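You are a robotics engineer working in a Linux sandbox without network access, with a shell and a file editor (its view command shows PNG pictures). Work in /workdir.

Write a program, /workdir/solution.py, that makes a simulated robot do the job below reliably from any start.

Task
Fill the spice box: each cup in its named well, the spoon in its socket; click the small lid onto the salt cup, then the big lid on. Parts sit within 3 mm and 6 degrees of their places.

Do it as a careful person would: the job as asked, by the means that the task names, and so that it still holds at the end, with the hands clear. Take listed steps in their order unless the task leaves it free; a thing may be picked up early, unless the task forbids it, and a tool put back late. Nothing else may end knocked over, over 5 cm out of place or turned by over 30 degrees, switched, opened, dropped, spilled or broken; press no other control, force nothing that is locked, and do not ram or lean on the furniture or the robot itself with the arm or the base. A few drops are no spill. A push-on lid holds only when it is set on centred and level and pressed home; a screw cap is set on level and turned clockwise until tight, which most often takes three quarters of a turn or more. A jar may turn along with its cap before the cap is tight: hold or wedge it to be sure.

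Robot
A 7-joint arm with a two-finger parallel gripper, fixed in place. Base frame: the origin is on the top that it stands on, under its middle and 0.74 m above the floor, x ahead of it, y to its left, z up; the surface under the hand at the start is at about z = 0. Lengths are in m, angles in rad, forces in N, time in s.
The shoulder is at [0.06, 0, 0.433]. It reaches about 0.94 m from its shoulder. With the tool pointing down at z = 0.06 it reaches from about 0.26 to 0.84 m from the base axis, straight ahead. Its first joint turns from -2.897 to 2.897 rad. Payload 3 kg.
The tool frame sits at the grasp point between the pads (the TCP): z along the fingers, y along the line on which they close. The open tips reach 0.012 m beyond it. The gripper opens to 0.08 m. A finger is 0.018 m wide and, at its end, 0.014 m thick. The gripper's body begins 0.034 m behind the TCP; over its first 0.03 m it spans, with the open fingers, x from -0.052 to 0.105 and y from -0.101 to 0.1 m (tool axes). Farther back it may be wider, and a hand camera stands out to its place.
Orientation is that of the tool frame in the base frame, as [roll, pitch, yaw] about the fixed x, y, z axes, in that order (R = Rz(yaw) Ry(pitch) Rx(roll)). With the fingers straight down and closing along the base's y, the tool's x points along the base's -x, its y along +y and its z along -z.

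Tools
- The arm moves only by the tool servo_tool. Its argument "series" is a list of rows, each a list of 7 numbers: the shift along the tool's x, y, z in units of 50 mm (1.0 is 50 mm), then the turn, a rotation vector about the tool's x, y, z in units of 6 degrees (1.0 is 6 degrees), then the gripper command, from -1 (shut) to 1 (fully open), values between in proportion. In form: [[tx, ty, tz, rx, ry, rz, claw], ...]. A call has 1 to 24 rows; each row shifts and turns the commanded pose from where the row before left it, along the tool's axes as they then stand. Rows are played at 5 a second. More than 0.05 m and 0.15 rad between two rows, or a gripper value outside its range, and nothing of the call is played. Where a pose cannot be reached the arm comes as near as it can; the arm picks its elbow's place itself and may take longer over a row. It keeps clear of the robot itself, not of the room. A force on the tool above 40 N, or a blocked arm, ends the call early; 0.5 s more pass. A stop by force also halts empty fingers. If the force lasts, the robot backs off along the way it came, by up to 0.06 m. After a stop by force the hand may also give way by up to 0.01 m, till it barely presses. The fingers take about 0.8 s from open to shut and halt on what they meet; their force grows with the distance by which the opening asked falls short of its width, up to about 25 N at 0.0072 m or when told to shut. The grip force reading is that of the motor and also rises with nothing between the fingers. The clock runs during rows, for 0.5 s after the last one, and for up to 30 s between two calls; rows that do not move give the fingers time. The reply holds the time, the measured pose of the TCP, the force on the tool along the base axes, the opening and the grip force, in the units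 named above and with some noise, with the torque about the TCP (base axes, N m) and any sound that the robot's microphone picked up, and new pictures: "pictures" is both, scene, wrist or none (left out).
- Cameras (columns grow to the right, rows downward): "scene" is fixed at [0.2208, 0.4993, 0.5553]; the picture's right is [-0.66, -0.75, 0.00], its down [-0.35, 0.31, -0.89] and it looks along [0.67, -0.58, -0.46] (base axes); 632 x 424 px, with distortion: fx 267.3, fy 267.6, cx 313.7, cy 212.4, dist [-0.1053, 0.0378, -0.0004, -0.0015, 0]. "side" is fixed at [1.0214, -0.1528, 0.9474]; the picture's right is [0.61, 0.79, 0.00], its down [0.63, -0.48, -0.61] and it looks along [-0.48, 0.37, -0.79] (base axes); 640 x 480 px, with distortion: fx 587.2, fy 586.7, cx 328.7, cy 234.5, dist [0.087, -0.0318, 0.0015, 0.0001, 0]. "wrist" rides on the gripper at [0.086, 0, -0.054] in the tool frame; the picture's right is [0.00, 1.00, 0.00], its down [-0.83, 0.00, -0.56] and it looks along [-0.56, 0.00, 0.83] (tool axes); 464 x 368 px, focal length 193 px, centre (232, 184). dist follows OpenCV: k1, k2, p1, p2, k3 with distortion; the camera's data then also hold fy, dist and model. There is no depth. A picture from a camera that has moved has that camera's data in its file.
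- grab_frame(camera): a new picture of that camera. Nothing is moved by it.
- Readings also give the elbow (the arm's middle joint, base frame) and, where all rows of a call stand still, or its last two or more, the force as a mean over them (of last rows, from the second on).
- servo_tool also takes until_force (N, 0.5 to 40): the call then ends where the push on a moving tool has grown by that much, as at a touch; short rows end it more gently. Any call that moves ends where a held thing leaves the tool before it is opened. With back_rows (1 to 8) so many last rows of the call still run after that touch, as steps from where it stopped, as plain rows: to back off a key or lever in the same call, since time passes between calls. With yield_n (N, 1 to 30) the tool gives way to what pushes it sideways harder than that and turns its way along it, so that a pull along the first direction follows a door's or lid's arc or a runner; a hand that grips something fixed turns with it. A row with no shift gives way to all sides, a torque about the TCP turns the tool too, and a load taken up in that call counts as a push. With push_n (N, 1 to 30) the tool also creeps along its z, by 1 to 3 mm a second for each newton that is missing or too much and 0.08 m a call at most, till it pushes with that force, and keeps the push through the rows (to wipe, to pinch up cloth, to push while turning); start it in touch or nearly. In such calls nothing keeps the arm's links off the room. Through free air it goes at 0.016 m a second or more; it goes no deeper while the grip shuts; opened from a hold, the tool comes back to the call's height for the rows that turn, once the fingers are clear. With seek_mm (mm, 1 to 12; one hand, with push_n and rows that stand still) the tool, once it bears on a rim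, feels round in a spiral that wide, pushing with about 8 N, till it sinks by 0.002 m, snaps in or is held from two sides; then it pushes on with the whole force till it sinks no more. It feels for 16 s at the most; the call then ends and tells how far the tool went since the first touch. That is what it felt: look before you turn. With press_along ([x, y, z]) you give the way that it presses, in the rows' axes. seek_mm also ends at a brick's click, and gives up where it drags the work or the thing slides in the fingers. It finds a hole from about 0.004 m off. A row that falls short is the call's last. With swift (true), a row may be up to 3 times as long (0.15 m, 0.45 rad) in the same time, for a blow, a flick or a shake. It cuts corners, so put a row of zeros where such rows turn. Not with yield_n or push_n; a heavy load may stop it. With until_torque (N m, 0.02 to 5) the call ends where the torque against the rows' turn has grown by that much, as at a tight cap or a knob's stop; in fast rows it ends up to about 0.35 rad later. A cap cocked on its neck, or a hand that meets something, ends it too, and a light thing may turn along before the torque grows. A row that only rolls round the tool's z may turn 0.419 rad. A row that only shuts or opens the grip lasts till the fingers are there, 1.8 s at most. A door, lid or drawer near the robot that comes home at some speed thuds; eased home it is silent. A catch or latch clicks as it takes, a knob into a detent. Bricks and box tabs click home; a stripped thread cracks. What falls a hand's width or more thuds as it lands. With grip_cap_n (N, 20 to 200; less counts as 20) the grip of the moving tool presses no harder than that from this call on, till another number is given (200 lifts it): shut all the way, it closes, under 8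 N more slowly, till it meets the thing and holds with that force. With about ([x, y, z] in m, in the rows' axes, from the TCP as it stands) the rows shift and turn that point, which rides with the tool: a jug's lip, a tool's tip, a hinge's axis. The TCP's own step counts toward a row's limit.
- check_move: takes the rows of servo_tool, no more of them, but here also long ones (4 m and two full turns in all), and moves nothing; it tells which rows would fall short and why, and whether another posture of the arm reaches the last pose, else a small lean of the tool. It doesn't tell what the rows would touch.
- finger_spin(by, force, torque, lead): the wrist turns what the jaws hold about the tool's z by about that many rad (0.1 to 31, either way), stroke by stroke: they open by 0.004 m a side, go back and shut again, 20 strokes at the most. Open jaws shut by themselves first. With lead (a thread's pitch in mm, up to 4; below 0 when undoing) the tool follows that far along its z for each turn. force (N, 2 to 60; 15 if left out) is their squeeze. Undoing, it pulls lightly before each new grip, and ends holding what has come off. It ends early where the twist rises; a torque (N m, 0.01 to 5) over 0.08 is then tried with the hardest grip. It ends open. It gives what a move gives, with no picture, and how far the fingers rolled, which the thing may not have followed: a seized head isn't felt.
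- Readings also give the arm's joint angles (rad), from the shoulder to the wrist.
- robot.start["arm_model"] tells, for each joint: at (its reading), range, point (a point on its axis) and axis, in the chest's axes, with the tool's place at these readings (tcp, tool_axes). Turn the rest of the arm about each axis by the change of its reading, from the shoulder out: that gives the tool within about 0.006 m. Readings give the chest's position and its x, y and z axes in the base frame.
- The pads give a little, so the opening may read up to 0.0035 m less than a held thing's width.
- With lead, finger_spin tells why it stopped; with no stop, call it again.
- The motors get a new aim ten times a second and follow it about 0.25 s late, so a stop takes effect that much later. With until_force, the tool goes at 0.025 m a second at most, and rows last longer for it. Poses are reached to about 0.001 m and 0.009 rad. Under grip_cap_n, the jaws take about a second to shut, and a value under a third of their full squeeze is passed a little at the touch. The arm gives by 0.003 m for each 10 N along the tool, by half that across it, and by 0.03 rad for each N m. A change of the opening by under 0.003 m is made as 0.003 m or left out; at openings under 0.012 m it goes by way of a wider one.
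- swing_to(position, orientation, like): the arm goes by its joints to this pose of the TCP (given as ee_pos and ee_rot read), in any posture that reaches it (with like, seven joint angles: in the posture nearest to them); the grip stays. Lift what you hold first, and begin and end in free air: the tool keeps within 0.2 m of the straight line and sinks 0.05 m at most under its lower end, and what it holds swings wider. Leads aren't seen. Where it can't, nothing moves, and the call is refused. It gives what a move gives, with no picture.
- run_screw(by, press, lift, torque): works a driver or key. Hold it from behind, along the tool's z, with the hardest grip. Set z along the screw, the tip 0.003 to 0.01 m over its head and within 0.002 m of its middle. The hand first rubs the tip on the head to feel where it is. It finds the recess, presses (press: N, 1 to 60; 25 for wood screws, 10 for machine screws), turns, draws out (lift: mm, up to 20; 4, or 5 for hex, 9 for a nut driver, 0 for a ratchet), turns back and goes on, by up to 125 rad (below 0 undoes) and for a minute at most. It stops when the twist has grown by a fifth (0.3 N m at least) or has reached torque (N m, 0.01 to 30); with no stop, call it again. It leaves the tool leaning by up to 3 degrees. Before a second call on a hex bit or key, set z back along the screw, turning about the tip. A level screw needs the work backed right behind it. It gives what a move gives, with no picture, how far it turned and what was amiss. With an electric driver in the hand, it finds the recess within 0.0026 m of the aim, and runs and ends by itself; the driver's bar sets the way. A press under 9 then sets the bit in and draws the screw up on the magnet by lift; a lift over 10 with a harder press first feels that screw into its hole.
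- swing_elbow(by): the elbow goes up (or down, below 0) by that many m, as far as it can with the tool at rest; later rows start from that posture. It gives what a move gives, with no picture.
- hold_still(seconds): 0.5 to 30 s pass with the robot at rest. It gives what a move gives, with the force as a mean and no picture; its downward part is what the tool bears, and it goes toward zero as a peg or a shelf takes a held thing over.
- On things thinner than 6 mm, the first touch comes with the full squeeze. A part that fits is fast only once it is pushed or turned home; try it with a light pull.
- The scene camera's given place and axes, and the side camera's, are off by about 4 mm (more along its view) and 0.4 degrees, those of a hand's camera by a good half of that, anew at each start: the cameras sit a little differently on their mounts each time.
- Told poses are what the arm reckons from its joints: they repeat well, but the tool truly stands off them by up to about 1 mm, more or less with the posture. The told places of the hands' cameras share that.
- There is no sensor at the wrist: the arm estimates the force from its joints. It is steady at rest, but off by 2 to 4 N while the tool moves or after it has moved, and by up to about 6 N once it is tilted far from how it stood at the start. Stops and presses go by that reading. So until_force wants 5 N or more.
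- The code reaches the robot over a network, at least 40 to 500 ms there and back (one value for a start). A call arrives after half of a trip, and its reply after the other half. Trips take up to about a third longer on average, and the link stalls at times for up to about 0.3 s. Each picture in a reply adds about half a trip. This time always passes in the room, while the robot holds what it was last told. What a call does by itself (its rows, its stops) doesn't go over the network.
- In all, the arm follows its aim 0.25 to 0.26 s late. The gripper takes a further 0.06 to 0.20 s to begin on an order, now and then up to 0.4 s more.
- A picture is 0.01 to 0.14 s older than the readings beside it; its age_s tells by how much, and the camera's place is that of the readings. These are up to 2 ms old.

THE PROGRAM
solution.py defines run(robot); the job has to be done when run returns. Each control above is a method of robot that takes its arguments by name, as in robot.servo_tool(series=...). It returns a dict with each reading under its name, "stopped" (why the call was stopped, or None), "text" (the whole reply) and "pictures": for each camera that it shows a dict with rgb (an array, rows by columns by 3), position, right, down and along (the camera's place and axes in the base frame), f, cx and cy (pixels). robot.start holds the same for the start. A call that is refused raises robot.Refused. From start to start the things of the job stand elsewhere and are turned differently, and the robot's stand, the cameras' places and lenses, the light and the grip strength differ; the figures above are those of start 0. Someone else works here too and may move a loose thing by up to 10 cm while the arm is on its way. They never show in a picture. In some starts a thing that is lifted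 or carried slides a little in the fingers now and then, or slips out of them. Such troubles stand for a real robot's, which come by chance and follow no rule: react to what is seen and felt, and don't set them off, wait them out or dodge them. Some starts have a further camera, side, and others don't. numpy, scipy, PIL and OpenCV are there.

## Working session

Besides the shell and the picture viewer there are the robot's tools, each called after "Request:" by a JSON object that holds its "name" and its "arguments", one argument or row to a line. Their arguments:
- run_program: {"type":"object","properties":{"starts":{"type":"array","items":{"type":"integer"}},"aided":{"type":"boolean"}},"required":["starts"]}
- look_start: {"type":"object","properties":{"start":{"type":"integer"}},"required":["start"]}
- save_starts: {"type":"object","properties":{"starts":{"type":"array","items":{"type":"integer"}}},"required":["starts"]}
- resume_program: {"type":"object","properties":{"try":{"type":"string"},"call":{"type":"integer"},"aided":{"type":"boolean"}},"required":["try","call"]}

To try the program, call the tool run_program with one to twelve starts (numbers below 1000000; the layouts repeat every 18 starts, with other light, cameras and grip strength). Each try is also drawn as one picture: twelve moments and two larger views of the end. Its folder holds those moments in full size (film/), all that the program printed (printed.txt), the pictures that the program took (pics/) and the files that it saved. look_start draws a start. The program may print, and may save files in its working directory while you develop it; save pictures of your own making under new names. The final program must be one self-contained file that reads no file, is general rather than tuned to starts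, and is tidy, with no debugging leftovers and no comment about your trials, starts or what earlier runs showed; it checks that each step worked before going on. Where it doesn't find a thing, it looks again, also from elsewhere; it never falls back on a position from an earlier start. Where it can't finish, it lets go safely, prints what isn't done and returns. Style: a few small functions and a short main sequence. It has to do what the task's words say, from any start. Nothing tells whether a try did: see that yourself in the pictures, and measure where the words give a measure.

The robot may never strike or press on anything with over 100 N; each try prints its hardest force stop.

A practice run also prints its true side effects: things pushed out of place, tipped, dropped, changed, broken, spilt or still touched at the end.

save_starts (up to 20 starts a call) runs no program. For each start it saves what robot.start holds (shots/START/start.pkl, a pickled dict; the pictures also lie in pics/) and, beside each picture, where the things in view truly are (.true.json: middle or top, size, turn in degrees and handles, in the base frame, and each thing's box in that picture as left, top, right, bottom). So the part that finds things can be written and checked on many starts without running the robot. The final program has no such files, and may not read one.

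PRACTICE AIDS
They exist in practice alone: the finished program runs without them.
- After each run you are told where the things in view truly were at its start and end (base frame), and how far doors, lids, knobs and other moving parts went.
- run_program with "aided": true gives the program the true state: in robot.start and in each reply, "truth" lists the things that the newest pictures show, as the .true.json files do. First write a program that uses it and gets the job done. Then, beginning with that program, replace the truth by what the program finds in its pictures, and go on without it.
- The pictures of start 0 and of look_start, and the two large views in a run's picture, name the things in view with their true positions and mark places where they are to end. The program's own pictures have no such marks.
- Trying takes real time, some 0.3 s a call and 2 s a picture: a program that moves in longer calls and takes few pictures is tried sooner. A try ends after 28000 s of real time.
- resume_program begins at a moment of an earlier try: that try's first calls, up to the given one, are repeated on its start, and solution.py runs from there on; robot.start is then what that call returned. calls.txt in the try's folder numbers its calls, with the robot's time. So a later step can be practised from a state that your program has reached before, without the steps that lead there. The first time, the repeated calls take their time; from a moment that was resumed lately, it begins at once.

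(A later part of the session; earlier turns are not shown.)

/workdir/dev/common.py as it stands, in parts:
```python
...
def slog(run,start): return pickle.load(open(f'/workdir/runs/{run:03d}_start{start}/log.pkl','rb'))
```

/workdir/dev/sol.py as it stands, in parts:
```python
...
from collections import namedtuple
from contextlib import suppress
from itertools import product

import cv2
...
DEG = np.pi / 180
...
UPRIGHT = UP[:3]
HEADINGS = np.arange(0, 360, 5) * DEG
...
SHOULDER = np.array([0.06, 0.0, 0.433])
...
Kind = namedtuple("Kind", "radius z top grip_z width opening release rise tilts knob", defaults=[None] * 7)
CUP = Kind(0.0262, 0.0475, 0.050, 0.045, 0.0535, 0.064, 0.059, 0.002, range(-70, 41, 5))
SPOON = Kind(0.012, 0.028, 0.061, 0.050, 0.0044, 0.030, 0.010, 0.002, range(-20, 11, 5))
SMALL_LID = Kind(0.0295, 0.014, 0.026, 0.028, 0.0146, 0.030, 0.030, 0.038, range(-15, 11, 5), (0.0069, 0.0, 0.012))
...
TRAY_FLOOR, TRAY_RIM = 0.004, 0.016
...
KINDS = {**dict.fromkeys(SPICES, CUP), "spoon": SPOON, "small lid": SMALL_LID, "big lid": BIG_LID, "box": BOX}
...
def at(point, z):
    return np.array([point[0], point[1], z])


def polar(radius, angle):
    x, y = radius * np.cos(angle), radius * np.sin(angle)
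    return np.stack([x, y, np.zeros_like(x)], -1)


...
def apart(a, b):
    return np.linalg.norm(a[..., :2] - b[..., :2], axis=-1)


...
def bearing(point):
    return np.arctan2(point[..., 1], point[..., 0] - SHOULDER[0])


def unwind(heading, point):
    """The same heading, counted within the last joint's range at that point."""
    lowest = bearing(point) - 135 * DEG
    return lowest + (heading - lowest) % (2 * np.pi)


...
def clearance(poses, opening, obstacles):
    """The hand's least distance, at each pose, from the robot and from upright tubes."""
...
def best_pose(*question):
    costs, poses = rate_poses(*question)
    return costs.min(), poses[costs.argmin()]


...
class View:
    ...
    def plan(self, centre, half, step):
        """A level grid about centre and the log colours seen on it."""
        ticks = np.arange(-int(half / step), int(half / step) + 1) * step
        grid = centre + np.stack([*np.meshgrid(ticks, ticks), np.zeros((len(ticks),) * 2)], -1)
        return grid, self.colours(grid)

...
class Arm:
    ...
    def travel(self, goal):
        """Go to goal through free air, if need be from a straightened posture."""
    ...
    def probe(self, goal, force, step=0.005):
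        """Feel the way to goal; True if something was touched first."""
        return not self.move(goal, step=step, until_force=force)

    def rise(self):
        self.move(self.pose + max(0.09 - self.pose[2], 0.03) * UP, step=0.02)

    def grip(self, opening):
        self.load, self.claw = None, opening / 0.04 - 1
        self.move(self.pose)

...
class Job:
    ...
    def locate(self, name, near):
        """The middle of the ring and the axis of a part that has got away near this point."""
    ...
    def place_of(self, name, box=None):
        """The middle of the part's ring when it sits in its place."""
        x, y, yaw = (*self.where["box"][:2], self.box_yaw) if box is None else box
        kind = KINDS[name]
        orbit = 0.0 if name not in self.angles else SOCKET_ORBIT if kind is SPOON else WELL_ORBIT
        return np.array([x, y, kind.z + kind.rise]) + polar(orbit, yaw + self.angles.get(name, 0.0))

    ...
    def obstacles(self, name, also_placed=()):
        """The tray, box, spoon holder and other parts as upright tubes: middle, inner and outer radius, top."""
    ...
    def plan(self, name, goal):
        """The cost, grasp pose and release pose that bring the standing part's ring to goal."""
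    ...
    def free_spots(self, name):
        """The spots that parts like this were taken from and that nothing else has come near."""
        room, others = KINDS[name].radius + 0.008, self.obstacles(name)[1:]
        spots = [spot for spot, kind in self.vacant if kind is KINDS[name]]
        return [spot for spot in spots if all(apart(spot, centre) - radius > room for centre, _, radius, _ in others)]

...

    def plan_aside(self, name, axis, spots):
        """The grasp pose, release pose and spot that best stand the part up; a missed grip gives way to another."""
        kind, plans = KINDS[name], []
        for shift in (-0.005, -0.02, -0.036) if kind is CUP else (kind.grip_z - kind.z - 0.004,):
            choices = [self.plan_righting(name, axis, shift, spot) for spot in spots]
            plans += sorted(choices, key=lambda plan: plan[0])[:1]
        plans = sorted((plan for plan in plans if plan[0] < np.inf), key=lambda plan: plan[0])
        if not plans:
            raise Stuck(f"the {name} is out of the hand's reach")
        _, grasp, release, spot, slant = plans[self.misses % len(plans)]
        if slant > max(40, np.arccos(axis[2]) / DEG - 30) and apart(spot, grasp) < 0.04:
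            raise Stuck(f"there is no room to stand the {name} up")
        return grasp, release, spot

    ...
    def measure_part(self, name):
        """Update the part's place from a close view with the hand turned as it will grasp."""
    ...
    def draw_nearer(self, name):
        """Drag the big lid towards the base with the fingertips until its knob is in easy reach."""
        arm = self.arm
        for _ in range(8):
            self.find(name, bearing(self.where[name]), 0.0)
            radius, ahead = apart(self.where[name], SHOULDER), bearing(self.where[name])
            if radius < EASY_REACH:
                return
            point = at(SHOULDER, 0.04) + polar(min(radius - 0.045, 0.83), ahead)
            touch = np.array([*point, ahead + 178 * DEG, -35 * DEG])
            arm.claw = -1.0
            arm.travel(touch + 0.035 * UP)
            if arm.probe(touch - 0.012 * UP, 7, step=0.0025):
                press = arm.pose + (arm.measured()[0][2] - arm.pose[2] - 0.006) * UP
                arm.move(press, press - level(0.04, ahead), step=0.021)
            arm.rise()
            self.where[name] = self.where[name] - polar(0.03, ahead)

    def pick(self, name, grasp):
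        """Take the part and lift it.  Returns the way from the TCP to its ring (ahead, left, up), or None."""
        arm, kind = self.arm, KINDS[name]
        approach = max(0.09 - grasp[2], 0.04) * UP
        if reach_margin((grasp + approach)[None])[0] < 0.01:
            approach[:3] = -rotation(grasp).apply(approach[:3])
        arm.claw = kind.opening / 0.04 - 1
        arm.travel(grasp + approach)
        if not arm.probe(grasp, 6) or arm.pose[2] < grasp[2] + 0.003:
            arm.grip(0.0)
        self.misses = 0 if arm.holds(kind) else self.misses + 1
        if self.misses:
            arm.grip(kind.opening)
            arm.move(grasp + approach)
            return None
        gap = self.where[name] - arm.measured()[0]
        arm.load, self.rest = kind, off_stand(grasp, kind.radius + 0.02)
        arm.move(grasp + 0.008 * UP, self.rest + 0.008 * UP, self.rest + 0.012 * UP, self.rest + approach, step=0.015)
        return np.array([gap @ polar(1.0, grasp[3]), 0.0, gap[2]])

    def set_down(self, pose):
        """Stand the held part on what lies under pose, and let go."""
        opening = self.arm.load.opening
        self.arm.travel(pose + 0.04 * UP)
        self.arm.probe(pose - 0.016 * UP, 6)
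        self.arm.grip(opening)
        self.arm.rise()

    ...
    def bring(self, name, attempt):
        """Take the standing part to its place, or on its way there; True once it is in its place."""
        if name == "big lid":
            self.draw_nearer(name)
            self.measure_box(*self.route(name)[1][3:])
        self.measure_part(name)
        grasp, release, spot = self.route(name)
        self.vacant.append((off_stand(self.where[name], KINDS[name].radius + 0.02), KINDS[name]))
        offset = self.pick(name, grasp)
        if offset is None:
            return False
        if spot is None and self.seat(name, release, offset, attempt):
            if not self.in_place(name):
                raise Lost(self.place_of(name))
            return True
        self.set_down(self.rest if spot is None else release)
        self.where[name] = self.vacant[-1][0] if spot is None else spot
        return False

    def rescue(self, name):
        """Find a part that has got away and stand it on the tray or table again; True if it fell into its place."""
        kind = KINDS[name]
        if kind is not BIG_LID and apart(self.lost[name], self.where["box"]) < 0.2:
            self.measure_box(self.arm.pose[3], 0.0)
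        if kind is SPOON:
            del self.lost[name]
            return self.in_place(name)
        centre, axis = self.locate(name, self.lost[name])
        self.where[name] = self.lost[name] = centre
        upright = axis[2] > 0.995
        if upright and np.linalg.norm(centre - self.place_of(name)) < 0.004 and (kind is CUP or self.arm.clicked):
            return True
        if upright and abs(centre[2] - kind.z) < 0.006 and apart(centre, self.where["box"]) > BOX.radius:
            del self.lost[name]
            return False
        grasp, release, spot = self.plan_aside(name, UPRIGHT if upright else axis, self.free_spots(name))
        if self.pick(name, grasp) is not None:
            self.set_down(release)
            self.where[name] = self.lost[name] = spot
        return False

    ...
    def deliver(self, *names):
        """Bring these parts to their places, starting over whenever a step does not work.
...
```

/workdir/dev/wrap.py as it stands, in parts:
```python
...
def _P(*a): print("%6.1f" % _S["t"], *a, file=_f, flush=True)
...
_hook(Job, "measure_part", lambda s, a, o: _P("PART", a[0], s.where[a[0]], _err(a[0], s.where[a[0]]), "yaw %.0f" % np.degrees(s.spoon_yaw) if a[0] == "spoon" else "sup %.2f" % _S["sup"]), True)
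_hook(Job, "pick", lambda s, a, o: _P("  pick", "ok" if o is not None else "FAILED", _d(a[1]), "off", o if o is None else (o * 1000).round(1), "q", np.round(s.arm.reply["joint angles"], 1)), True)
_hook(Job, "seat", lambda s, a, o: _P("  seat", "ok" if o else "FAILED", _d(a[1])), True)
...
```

```bash
cd /workdir/dev; cat > t49.py <<'EOF'
from common import *
from sol import *
L=slog(43,5006); e=[e for e in L if 'where' in e][-1]
class R: start=L[0]
j=Job(R); j.where=dict(e['where']); j.box_yaw=e['yaw']; j.angles=e['angles']
tilts=np.arange(-30,31,10)*DEG
def room(point,dirn,opening,obst,skew):
    hs=np.arctan2(dirn[1],dirn[0])+np.concatenate([np.linspace(-skew,skew,7)+k for k in (np.pi/2,-np.pi/2)])
    poses=np.array([[*point,h,t] for h in hs for t in tilts]); return clearance(poses,opening,obst).max()*1000
for label,placed in (('all',e['placed']),('no neighbours',['turmeric','mustard','cumin','salt']),('no salt either',['turmeric','mustard','cumin'])):
    j.placed=placed; ob=j.obstacles('fennel'); mid=at(j.place_of('fennel'),0.036); out=j.box_yaw+j.angles['fennel']; print(label)
    for a in range(0,91,15):
        ax=polar(1.0,out+np.pi+a*DEG); side=np.cross(UPRIGHT,ax)
        s=[room(mid+(0.0205+sh)*ax+0.005*UPRIGHT,side,0.064,ob,0.28) for sh in (-0.005,-0.012,-0.02,-0.028,-0.036)]
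        hi=[room(mid+(0.0205+sh)*ax+0.012*UPRIGHT,side,0.060,ob,0.28) for sh in (-0.005,-0.012,-0.02,-0.028,-0.036)]
        en=[room(mid+k*side+0.02*UPRIGHT,ax,0.054,ob,0.28) for k in (-0.01,0,0.01)]
        print(' ',a,np.round(s),np.round(hi),'ends',np.round(en))
EOF
python t49.py
```

```text
all
  0 [-9. -7. -1.  6.  1.] [-6. -3.  0.  7.  2.] ends [1. 1. 1.]
  15 [-8. -7. -1.  5.  2.] [-4. -3.  0.  6.  1.] ends [-0.  1.  2.]
  30 [-2. -4. -6. -4.  1.] [-1. -1. -2. -1.  1.] ends [1. 1. 3.]
  45 [-0. -2. -1. -5. -7.] [ 1.  0.  0. -1. -3.] ends [3. 1. 1.]
  60 [-3. -0. -1. -1. -3.] [-0.  0.  0. -0. -1.] ends [1. 1. 2.]
  75 [-7. -5. -0. -1. -1.] [-3. -1. -0.  0. -0.] ends [-0.  6.  6.]
  90 [-2. -4. -6. -4. -2.] [-1. -1. -2. -1. -1.] ends [0. 6. 6.]
no neighbours
  0 [13. 12. 12.  6.  1.] [19. 19. 14.  7.  2.] ends [2. 1. 2.]
  15 [13. 12. 12.  5.  2.] [19. 19. 14.  6.  1.] ends [-0.  1.  2.]
  30 [12. 10.  5.  2.  1.] [14. 11.  7.  2.  2.] ends [1. 1. 3.]
  45 [4. 1. 1. 1. 1.] [5. 3. 1. 1. 1.] ends [6. 5. 2.]
  60 [-3. -0.  0.  0.  1.] [-0.  0.  0.  1.  1.] ends [14.  8.  5.]
  75 [-7. -5.  0.  1.  0.] [-3. -1. -0.  2.  0.] ends [23. 15.  6.]
  90 [ 0. -4. -6. -4.  0.] [ 2. -1. -2. -1.  2.] ends [24. 15.  6.]
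no salt either
  0 [13. 12. 12.  6.  1.] [19. 19. 14.  7.  2.] ends [4. 3. 4.]
  15 [13. 12. 12.  5.  2.] [19. 19. 14.  6.  1.] ends [1. 3. 4.]
  30 [12. 10.  5.  2.  1.] [14. 11.  7.  2.  2.] ends [3. 2. 3.]
  45 [4. 1. 2. 1. 1.] [5. 3. 1. 1. 1.] ends [6. 5. 2.]
  60 [2. 4. 2. 0. 1.] [-0.  2.  4.  1.  1.] ends [14.  8.  5.]
  75 [4. 4. 2. 1. 0.] [4. 4. 4. 2. 0.] ends [23. 15.  6.]
  90 [0. 2. 2. 2. 0.] [2. 4. 4. 4. 2.] ends [24. 15.  6.]
```

```bash
cd /workdir/dev; python - <<'EOF'
s=open('sol.py').read()
def rep(a,b):
    global s
    assert s.count(a)==1,(s.count(a),a)
    s=s.replace(a,b)
rep('''SPOON = Kind(''','''CUP_BY_ENDS = CUP._replace(width=0.043)
SPOON = Kind(''')
rep('''from contextlib import suppress
''','''from contextlib import suppress
from functools import partial
''')
i=s.index('    def plan_aside('); k=s.index('        plans = sorted((plan for plan in plans if plan[0] < np.inf)')
s=s[:i]+'''    def plan_by_ends(self, name, axis, height, spot):
        """The same for a grip on a lying cup's rim and foot, that high over its middle; it is laid down as it is."""
        obstacles, middle = self.obstacles(name), self.where[name] - CUP_BY_ENDS.width / 2 * axis
        across = np.arctan2(axis[1], axis[0]) + np.array([-0.5, 0.5]) * np.pi
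        pick, grasp = best_pose(middle + height * UPRIGHT, across, [0.0], CUP.opening, obstacles, 0.012)
        point = at(spot, TRAY_FLOOR + CUP.radius + height)
        put, release = best_pose(point, HEADINGS, [0.0], CUP.opening, obstacles, 0.04, np.pi / 2)
        return 27 + 100 * height + pick + put + 5 * abs(apart(spot, SHOULDER) - 0.5), grasp, release, spot, 90

    def plan_aside(self, name, axis, spots):
        """The grasp pose, release pose and spot that best stand the part up; a missed grip gives way to another."""
        kind = KINDS[name]
        shifts = (-0.005, -0.012, -0.02, -0.028, -0.035) if kind is CUP else (kind.grip_z - kind.z - 0.004,)
        grips = [partial(self.plan_righting, name, axis, shift) for shift in shifts]
        if abs(axis[2]) < 0.45:
            grips += [partial(self.plan_by_ends, name, axis, height) for height in (0.02, 0.027, 0.031)]
        plans = [min(map(grip, spots), key=lambda plan: plan[0]) for grip in grips if spots]
'''+s[k:]
rep('''    def pick(self, name, grasp):
''','''    def pick(self, name, grasp, kind):
''')
rep('''        arm, kind = self.arm, KINDS[name]
        approach =''','''        arm = self.arm
        approach =''')
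rep("offset = self.pick(name, grasp)","offset = self.pick(name, grasp, KINDS[name])")
rep('''        if self.pick(name, grasp) is not None:
''','''        by_ends = abs(polar(1.0, grasp[3] + np.pi / 2) @ axis) > 0.8
        if self.pick(name, grasp, CUP_BY_ENDS if by_ends else kind) is not None:
''')
open('sol.py','w').write(s)
w=open('wrap.py').read()
w=w.replace('''"q", np.round(s.arm.reply["joint angles"], 1)), True)''','''"ends" if a[2] is CUP_BY_ENDS else "", "gap %.4f" % s.arm.reply["finger_gap"]), True)''')
open('wrap.py','w').write(w)
EOF
cat > body5006.txt <<'EOF'
job.bench = job.where["box"]
job.vacant = [(job.where[n], CUP) for n in job.placed]
arm.claw = 0.5
name = "fennel"
for want in (0, 90, 45, -60):
    if want:
        # lay the cup on its side in its well, turned by that angle from the radius
        out = job.box_yaw + job.angles[name]
        job.placed.remove(name); job.where[name] = job.place_of(name)
        g, r, spot = job.plan_aside(name, UPRIGHT, job.free_spots(name))
        job.pick(name, g, CUP); job.set_down(r); job.where[name] = spot
        job.measure_part(name); b = bearing(job.where[name])
        job.pick(name, np.array([*at(job.where[name], 0.04), b + 0.3, 30 * DEG]), CUP)
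        job.set_down(np.array([*at(job.where[name], 0.036), b + 0.3, -55 * DEG]))
        c, ax = job.locate(name, job.where[name]); job.where[name] = c
        _, g, r, spot, _ = job.plan_by_ends(name, ax, 0.028, spot)
        job.pick(name, g, CUP_BY_ENDS)
        h = unwind(out + np.pi + want * DEG + g[3] - np.arctan2(ax[1], ax[0]), job.place_of(name))
        if abs(h - bearing(job.place_of(name)) - 45 * DEG) > 140 * DEG: h = unwind(h + np.pi, job.place_of(name))
        arm.travel(np.array([*at(job.place_of(name), 0.11), h, 0.0])); arm.probe(np.array([*at(job.place_of(name), 0.069), h, 0.0]), 6); arm.grip(0.06); arm.rise()
        _P("=== laid", want)
    job.lost[name] = job.place_of(name)
    job.deliver(name); job.lost.pop(name, None)
EOF
python res.py 42 5006 109 body5006.txt "tmax=3500"; awk 'length>120{print NR": "length}' sol.py
```

```text
(no output)
```

Request:
{"name": "resume_program", "arguments": {
  "try": "041_start5006",
  "call": 176,
  "aided": true
}}

```text
start 5006: the program ran to its end; ended at 784 s after 130 calls; force stops 0; side effects: none; picture: runs/044_start5006/film.png
truly, at the start (base frame, m): spice box middle [0.531, 0.302, 0.027], turned 56.0 degrees; salt cup middle [0.334, -0.037, 0.026], turned 45.0 degrees; turmeric cup middle [0.387, 0.151, 0.026], turned 45.0 degrees; mustard cup middle [0.274, -0.098, 0.026], turned 45.0 degrees; lentils cup middle [0.327, 0.091, 0.026], turned 45.0 degrees; fennel cup middle [0.206, -0.03, 0.026], turned 45.0 degrees; chilli cup middle [0.267, 0.03, 0.026], turned 45.0 degrees; cumin cup middle [0.395, 0.023, 0.026], turned 45.0 degrees; spice spoon middle [0.456, 0.152, 0.032], turned 45.0 degrees; small lid middle [0.456, 0.081, 0.015], turned 45.0 degrees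; big lid middle [0.744, 0.467, 0.024], turned 52.0 degrees
truly, at the end (base frame, m): spice box middle [0.53, 0.302, 0.027], turned 56.0 degrees; salt cup middle [0.53, 0.301, 0.028], turned 85.0 degrees; turmeric cup middle [0.568, 0.357, 0.028], turned 55.0 degrees; mustard cup middle [0.5, 0.363, 0.028], turned 55.0 degrees; lentils cup middle [0.463, 0.306, 0.028], turned 65.0 degrees; fennel cup middle [0.421, 0.124, 0.031], turned -45.0 degrees; chilli cup middle [0.559, 0.241, 0.028], turned 140.0 degrees; cumin cup middle [0.596, 0.297, 0.028], turned 75.0 degrees; spice spoon middle [0.456, 0.152, 0.032], turned 45.0 degrees; small lid middle [0.456, 0.081, 0.015], turned 45.0 degrees; big lid middle [0.744, 0.467, 0.024], turned 52.0 degrees; blue tray middle [0.339, 0.035, 0.014], turned 45.0 degrees
 ~~~^^^^^^^^^^^^^^^
  File "solution.py", line 956, in pick
    arm.move(grasp + 0.008 * UP, self.rest + 0.008 * UP, self.rest + 0.012 * UP, self.rest + approach, step=0.015)
    ~~~~~~~~^^^^^^^^^^^^^^^^^^^^^^^^^^^^^^^^^^^^^^^^^^^^^^^^^^^^^^^^^^^^^^^^^^^^^^^^^^^^^^^^^^^^^^^^^^^^^^^^^^^^^^
  File "solution.py", line 514, in move
    raise Lost(self.pose[:3])
<run_path>.Lost: [0.3656 0.1683 0.1292]
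```

```bash
cd /workdir/dev; grep -v -E " stray |box ok|fullbox|resync|STRAIGHT|RESCUED|poke" $(ls -d ../runs/04[4-9]_start5006 | tail -1)/dbg.txt | cut -c1-140
```

```text
 440.3   STRAY fennel [0.5028 0.2632 0.0377] err [-1. -1. -1.] lean 82 true 81
 440.3   ASIDE [0.4879 0.2398 0.0389] h+26 t+0 r0.491 -> [0.386  0.1501 0.033 ] h+15 t+0 r0.359
 472.5   pick ok [0.4879 0.2398 0.0389] h+26 t+0 r0.491 off [27.1  0.   0.2]  gap 0.0519
 478.4   MOVED fennel cup [0.392, 0.156, 0.033] [0.395, 0.159, 0.031]
 479.6   SETDOWN [0.386  0.1501 0.033 ] h+15 t+0 r0.359
 532.4   STRAY fennel [0.4117 0.1738 0.0321] err [ 1.  1. -0.] lean 87 true 90
 532.4   ASIDE [0.3907 0.1553 0.0356] h+190 t+5 r0.365 -> [0.386  0.1501 0.033 ] h+60 t-45 r0.359
 559.4   pick ok [0.3907 0.1553 0.0356] h+190 t+5 r0.365 off [-27.4   0.   -3.5]  gap 0.0519
 569.1   MOVED fennel cup [0.386, 0.144, 0.037] [0.387, 0.156, 0.033]
 570.3   MOVED fennel cup [0.387, 0.156, 0.033] [0.388, 0.164, 0.026]
 570.3   SETDOWN [0.386  0.1501 0.033 ] h+60 t-45 r0.359
 629.2   STRAY fennel [0.3876 0.1634 0.0465] err [-0. -1. -1.] lean 1 true 0
 647.2 PART fennel [0.3877 0.1631 0.0465] err [-0.3 -0.9] sup 1.00
 654.9   pick ok [0.3877 0.1631 0.044 ] h+10 t+0 r0.366 off [0.8 0.  3.8]  gap 0.0535
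 664.2   seat ok [0.4923 0.2458 0.047 ] h+26 t+0 r0.497
 666.8   in_place ok sup 1.00 [0.492, 0.246, 0.028] 0
 666.8   ASIDE [0.4912 0.2456 0.0495] h+25 t-10 r0.496 -> [0.3877 0.1631 0.0475] h+14 t-10 r0.366
 683.4   pick ok [0.4912 0.2456 0.0495] h+25 t-10 r0.496 off [ 0.4  0.  -0.5]  gap 0.0524
 690.6   SETDOWN [0.3877 0.1631 0.0475] h+14 t-10 r0.366
 693.2 PART fennel [0.3869 0.1632 0.0464] err [-0.1 -0.8] sup 1.00
 702.6   pick ok [0.3869 0.1632 0.04  ] h+17 t+30 r0.365 off [0.6 0.  5.2]  gap 0.0524
 710.6   MOVED fennel cup [0.374, 0.161, 0.031] [0.367, 0.168, 0.031]
 710.6   SETDOWN [0.3869 0.1632 0.036 ] h+17 t-55 r0.365
 764.0   STRAY fennel [0.3818 0.1841 0.0321] err [ 1. -0. -0.] lean 87 true 90
 781.9   MOVED fennel cup [0.366, 0.169, 0.031] [0.392, 0.153, 0.031]
 781.9   STOP stopped in row 5: the held thing left the tool; the commanded pose is now the measured one [0.3656, 0.1683, 0.0992]
 782.9   MOVED fennel cup [0.392, 0.153, 0.031] [0.422, 0.124, 0.031]
 784.2 Traceback (most recent call last):
  File "solution.py", line 1209, in run
    try: _run(_Proxy(robot))
         ~~~~^^^^^^^^^^^^^^^
  File "solution.py", line 1235, in _run
    job.pick(name, g, CUP_BY_ENDS)
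    ~~~~~~~~^^^^^^^^^^^^^^^^^^^^^^
  File "solution.py", line 1160, in new
    try: out = old(self, *a, **k)
               ~~~^^^^^^^^^^^^^^^
  File "solution.py", line 956, in pick
    arm.move(grasp + 0.008 * UP, self.rest + 0.008 * UP, self.rest + 0.012 * UP, self.rest + approach, step=0.015)
    ~~~~~~~~^^^^^^^^^^^^^^^^^^^^^^^^^^^^^^^^^^^^^^^^^^^^^^^^^^^^^^^^^^^^^^^^^^^^^^^^^^^^^^^^^^^^^^^^^^^^^^^^^^^^^^
  File "solution.py", line 514, in move
    raise Lost(self.pose[:3])
<run_path>.Lost: [0.3656 0.1683 0.1292]
```

```bash
cd /workdir/dev; ls; diff sol_v11.py sol.py; cat wrap.py; cat mk.sh
```

```text
R.npy
b1.py
body5006.txt
boxviews.pkl
chk.py
col.py
common.py
cov.pkl
cov.py
cov2.py
drops.py
drops_0.107.pkl
drops_0.125.pkl
ev.py
ev.sh
fk.py
m1.py
m2.py
mk.sh
o1.txt
o2.txt
odd.sh
order.sh
p1.py
prof.py
res.py
sm.pkl
sol.py
sol_v1.py
sol_v10.py
sol_v11.py
sol_v2.py
sol_v3.py
sol_v4.py
sol_v5.py
sol_v6.py
sol_v7.py
sol_v8.py
sol_v9.py
strays.pkl
surveys.pkl
t1.py
t10.py
t11.py
t12.py
t13.py
t14.py
t15.py
t16.py
t17.py
t18.py
t19.py
t2.py
t20.pkl
t20.py
t21.py
t22.py
t23.py
t24.py
t25.py
t26.py
t27.py
t28.py
t29.py
t3.py
t30.py
t31.py
t32.py
t33.py
t34.py
t35.py
t36.py
t37.py
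t3o.py
t4.py
t40.py
t41.py
t42.py
t43.py
t44.py
t45.py
t46.py
t47.py
t48.py
t49.py
t5.py
t6.py
t7.py
t8.py
t9.py
tidy1.py
v1.py
v2.py
v3.py
wrap.py
x1.py
x2.py
x3.py
x4.py
x5.py
x6.py
xlib.py
11a12
> from functools import partial
36a38
> CUP_BY_ENDS = CUP._replace(width=0.043)
866a869,877
>     def plan_by_ends(self, name, axis, height, spot):
>         """The same for a grip on a lying cup's rim and foot, that high over its middle; it is laid down as it is."""
>         obstacles, middle = self.obstacles(name), self.where[name] - CUP_BY_ENDS.width / 2 * axis
>         across = np.arctan2(axis[1], axis[0]) + np.array([-0.5, 0.5]) * np.pi
>         pick, grasp = best_pose(middle + height * UPRIGHT, across, [0.0], CUP.opening, obstacles, 0.012)
>         point = at(spot, TRAY_FLOOR + CUP.radius + height)
>         put, release = best_pose(point, HEADINGS, [0.0], CUP.opening, obstacles, 0.04, np.pi / 2)
>         return 27 + 100 * height + pick + put + 5 * abs(apart(spot, SHOULDER) - 0.5), grasp, release, spot, 90
> 
869,872c880,885
<         kind, plans = KINDS[name], []
<         for shift in (-0.005, -0.02, -0.036) if kind is CUP else (kind.grip_z - kind.z - 0.004,):
<             choices = [self.plan_righting(name, axis, shift, spot) for spot in spots]
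<             plans += sorted(choices, key=lambda plan: plan[0])[:1]
---
>         kind = KINDS[name]
>         shifts = (-0.005, -0.012, -0.02, -0.028, -0.035) if kind is CUP else (kind.grip_z - kind.z - 0.004,)
>         grips = [partial(self.plan_righting, name, axis, shift) for shift in shifts]
>         if abs(axis[2]) < 0.45:
>             grips += [partial(self.plan_by_ends, name, axis, height) for height in (0.02, 0.027, 0.031)]
>         plans = [min(map(grip, spots), key=lambda plan: plan[0]) for grip in grips if spots]
926c939
<     def pick(self, name, grasp):
---
>     def pick(self, name, grasp, kind):
928c941
<         arm, kind = self.arm, KINDS[name]
---
>         arm = self.arm
1010c1023
<         offset = self.pick(name, grasp)
---
>         offset = self.pick(name, grasp, KINDS[name])
1038c1051,1052
<         if self.pick(name, grasp) is not None:
---
>         by_ends = abs(polar(1.0, grasp[3] + np.pi / 2) @ axis) > 0.8
>         if self.pick(name, grasp, CUP_BY_ENDS if by_ends else kind) is not None:


# ================= development wrapper =================
import pickle as _pk, traceback as _tb
np.set_printoptions(precision=4, suppress=True, linewidth=220)
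_f = open("dbg.txt", "w")
_LOG, _TR, _S = [], {}, {"tag": "", "job": None, "t": 0, "sup": 0}
_DROP = {}  #DROP
_N = {**{n: n + " cup" for n in SPICES}, "spoon": "spice spoon", "box": "spice box", "small lid": "small lid", "big lid": "big lid"}
def _P(*a): print("%6.1f" % _S["t"], *a, file=_f, flush=True)
class _Proxy:
    def __init__(s, r):
        s.r = r; s.start = dict(r.start, pictures={k: v for k, v in r.start["pictures"].items() if k != "side" or not _DROP.get("noside")}); s.Refused = r.Refused; s.n = 0; s.note(r.start, "start", {})
    def note(s, rep, what, kw):
        _S["t"] = rep.get("t", _S["t"])
        for t in rep.get("truth", []):
            old = _TR.get(t["name"])
            if old and t["name"] in _N.values() and max(t["foot_top_z"][0], old["foot_top_z"][0]) < 0.0045 and np.linalg.norm(np.subtract(old["centre"], t["centre"])) > 0.004: _P("  MOVED", t["name"], old["centre"], t["centre"])
            _TR[t["name"]] = t
        j = _S["job"]
        e = {k: v for k, v in rep.items() if k not in ("text", "truth", "arm_model")}
        e.update(what=what, tag=_S["tag"], n=s.n, opts={k: v for k, v in kw.items() if k != "series"})
        if j: e["pose"] = j.arm.pose.copy()
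        if rep.get("pictures"):
            e["truth"] = dict(_TR)
            if j: e.update(where=dict(j.where), yaw=j.box_yaw, angles=dict(j.angles), placed=list(j.placed), mount=j.arm.mount.copy(), pose=j.arm.pose.copy(), held=j.arm.load and _S.get('part'))
        _LOG.append(e)
        if rep.get("stopped") and "row's line" not in rep["stopped"]: _P("  STOP", rep["stopped"][:90], rep["ee_pos"])
        if rep.get("heard"): _P("  heard", rep["heard"])
        return rep
    def __getattr__(s, name):
        def call(**kw):
            s.n += 1
            if _S["t"] > _DROP.get("tmax", 1800): raise RuntimeError("time")
            if name == "servo_tool" and _S.get("force") and _S["tag"].startswith("seat") and len(kw["series"]) > 3:
                _S["force"] = False; rows = kw["series"]; k = int(_RNG.integers(len(rows) // 4 + 1, min(len(rows), 21)))
                claw = min(rows[0][6] + (_S["job"].arm.load.width + 0.016) / 0.04, 1.0)
                kw["series"] = rows[:k] + [r[:6] + [claw] for r in (rows[k:k + 1] + [[0.0] * 7] * 6)[:min(4, 24 - k)]]
                _P("  FORCED drop at row", k, "of", len(rows))
            return s.note(getattr(s.r, name)(**kw), name, kw)
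        return call
def _err(name, p):
    t = _TR.get(_N[name])
    return "" if t is None else "err %s" % ((np.array(p[:2]) - t["centre"][:2]) * 1000).round(1)
def _hook(cls, name, after=None, tag=False):
    old = getattr(cls, name)
    def new(self, *a, **k):
        prev = _S["tag"]
        if isinstance(self, Job): _S["job"] = self
        if tag: _S["tag"] = (prev + "/" if prev else "") + name + " " + (a[0] if a and isinstance(a[0], str) else "")
        try: out = old(self, *a, **k)
        finally: _S["tag"] = prev
        if after: after(self, a, out)
        return out
    setattr(cls, name, new)
_d = lambda p: "%s h%+.0f t%+.0f r%.3f" % (p[:3].round(4), np.degrees(p[3] - bearing(p)), np.degrees(p[4]), apart(p, SHOULDER))
_hook(Job, "survey", lambda s, a, o: _P("SURVEY", {n: round(np.degrees(v + s.box_yaw)) for n, v in s.angles.items()}), True)
_hook(Job, "calibrate", lambda s, a, o: _P("mount", (s.arm.mount[:3] * 1000).round(2), np.degrees(s.arm.mount[3:]).round(2), _err("box", s.where["box"])))
_hook(Job, "search", lambda s, a, o: _P("  SEARCH", a[0], s.where[a[0]]), True)
_hook(Job, "measure_box", lambda s, a, o: _P("  fullbox"), True)
_hook(Job, "refit_box", lambda s, a, o: _P("  box", "ok" if o else "FAILED", s.where["box"][:2], "%.2f" % np.degrees(s.box_yaw), _err("box", s.where["box"]), "sup %.2f" % _S["sup"]))
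_hook(Job, "measure_part", lambda s, a, o: _P("PART", a[0], s.where[a[0]], _err(a[0], s.where[a[0]]), "yaw %.0f" % np.degrees(s.spoon_yaw) if a[0] == "spoon" else "sup %.2f" % _S["sup"]), True)
_hook(Job, "pick", lambda s, a, o: _P("  pick", "ok" if o is not None else "FAILED", _d(a[1]), "off", o if o is None else (o * 1000).round(1), "ends" if a[2] is CUP_BY_ENDS else "", "gap %.4f" % s.arm.reply["finger_gap"]), True)
_hook(Job, "seat", lambda s, a, o: _P("  seat", "ok" if o else "FAILED", _d(a[1])), True)
_hook(Job, "poke", lambda s, a, o: _P("    poke", "ok" if o else "miss", ((s.arm.measured()[0] - a[1][:3]) * 1000).round(1)))
_hook(Job, "draw_nearer", lambda s, a, o: _P("  drawn r %.3f" % apart(s.where[a[0]], SHOULDER)), True)
_hook(Job, "seen_in_place", lambda s, a, o: _P("  in_place", "ok" if o else "FAILED", "sup %.2f" % _S["sup"], _TR.get(_N[a[0]], {}).get("centre"), _TR.get(_N[a[0]], {}).get("tilt")), True)
_hook(Job, "set_down", lambda s, a, o: _P("  SETDOWN", _d(a[0])), True)
_hook(Arm, "straighten", lambda s, a, o: _P("  STRAIGHT", np.round(s.reply["joint angles"], 1)))
_hook(Job, "plan_aside", lambda s, a, o: _P("  ASIDE", _d(o[0]), "->", _d(o[1])))
_si = Stuck.__init__
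def _stuck(self, *a): _si(self, *a); _P("  STUCK", *a)
Stuck.__init__ = _stuck
_hook(Job, "rescue", lambda s, a, o: _P("  RESCUED", a[0], o), True)
_hook(Arm, "take_measured", lambda s, a, o: _P("  resync", _d(s.pose), np.round(s.reply["joint angles"], 1)) if _S["job"] else None)
_fit, _stray, _bring = fit, locate_stray, Job.bring
def fit(*a, **k):
    out = _fit(*a, **k); _S["sup"] = out[1]; return out
def _stray_line(tag, name, c, ax):
    t = _TR.get(_N[name], {"centre": [0, 0, 0]}); off = {CUP: -0.0215, SMALL_LID: 0.001, BIG_LID: 0.004}[KINDS[name]]
    _P("  " + tag, name, c, "err", ((c + off * ax - t["centre"]) * 1000).round(0), "lean %.0f true %s" % (np.degrees(np.arccos(min(ax[2], 1))), t.get("tilt")))
def locate_stray(views, name, *a):
    out = _stray(views, name, *a); _stray_line("stray %.2f" % out[0], name, out[1], out[2]); return out
_hook(Job, "locate", lambda s, a, o: _stray_line("STRAY", a[0], *o), True)
def bring(self, name, attempt):
    _S["part"] = name; _S["force"] = attempt == 0 and _RNG.random() < _DROP.get(name, _DROP.get("cup", 0) if name in SPICES else 0)
    return _bring(self, name, attempt)
Job.bring = bring
_seat = Job.seat
def seat(self, name, *a):
    if name != "big lid" and _RNG.random() < _DROP.get("box", 0):
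        d, t = polar(_RNG.uniform(0.01, 0.09), _RNG.uniform(0, 7)), _RNG.uniform(-1, 1) * _RNG.choice([0.2, 3])
        self.where["box"] = self.where["box"] + d; self.box_yaw += t; _P("  FAKED box", d, np.degrees(t))
    return _seat(self, name, *a)
Job.seat = seat
_run = run
def run(robot):
    global _RNG
    _RNG = np.random.default_rng(int(robot.start["pictures"]["wrist"]["rgb"].sum()))
    try: _run(_Proxy(robot))
    except Exception:
        _P(_tb.format_exc()); print(_tb.format_exc()[-400:])
    finally: _pk.dump(_LOG, open("log.pkl", "wb"))
#!/bin/sh
cat /workdir/dev/sol.py /workdir/dev/wrap.py | sed "s/^_DROP = {}  #DROP/_DROP = dict($1)/" > /workdir/solution.py
python3 -m py_compile /workdir/solution.py
```

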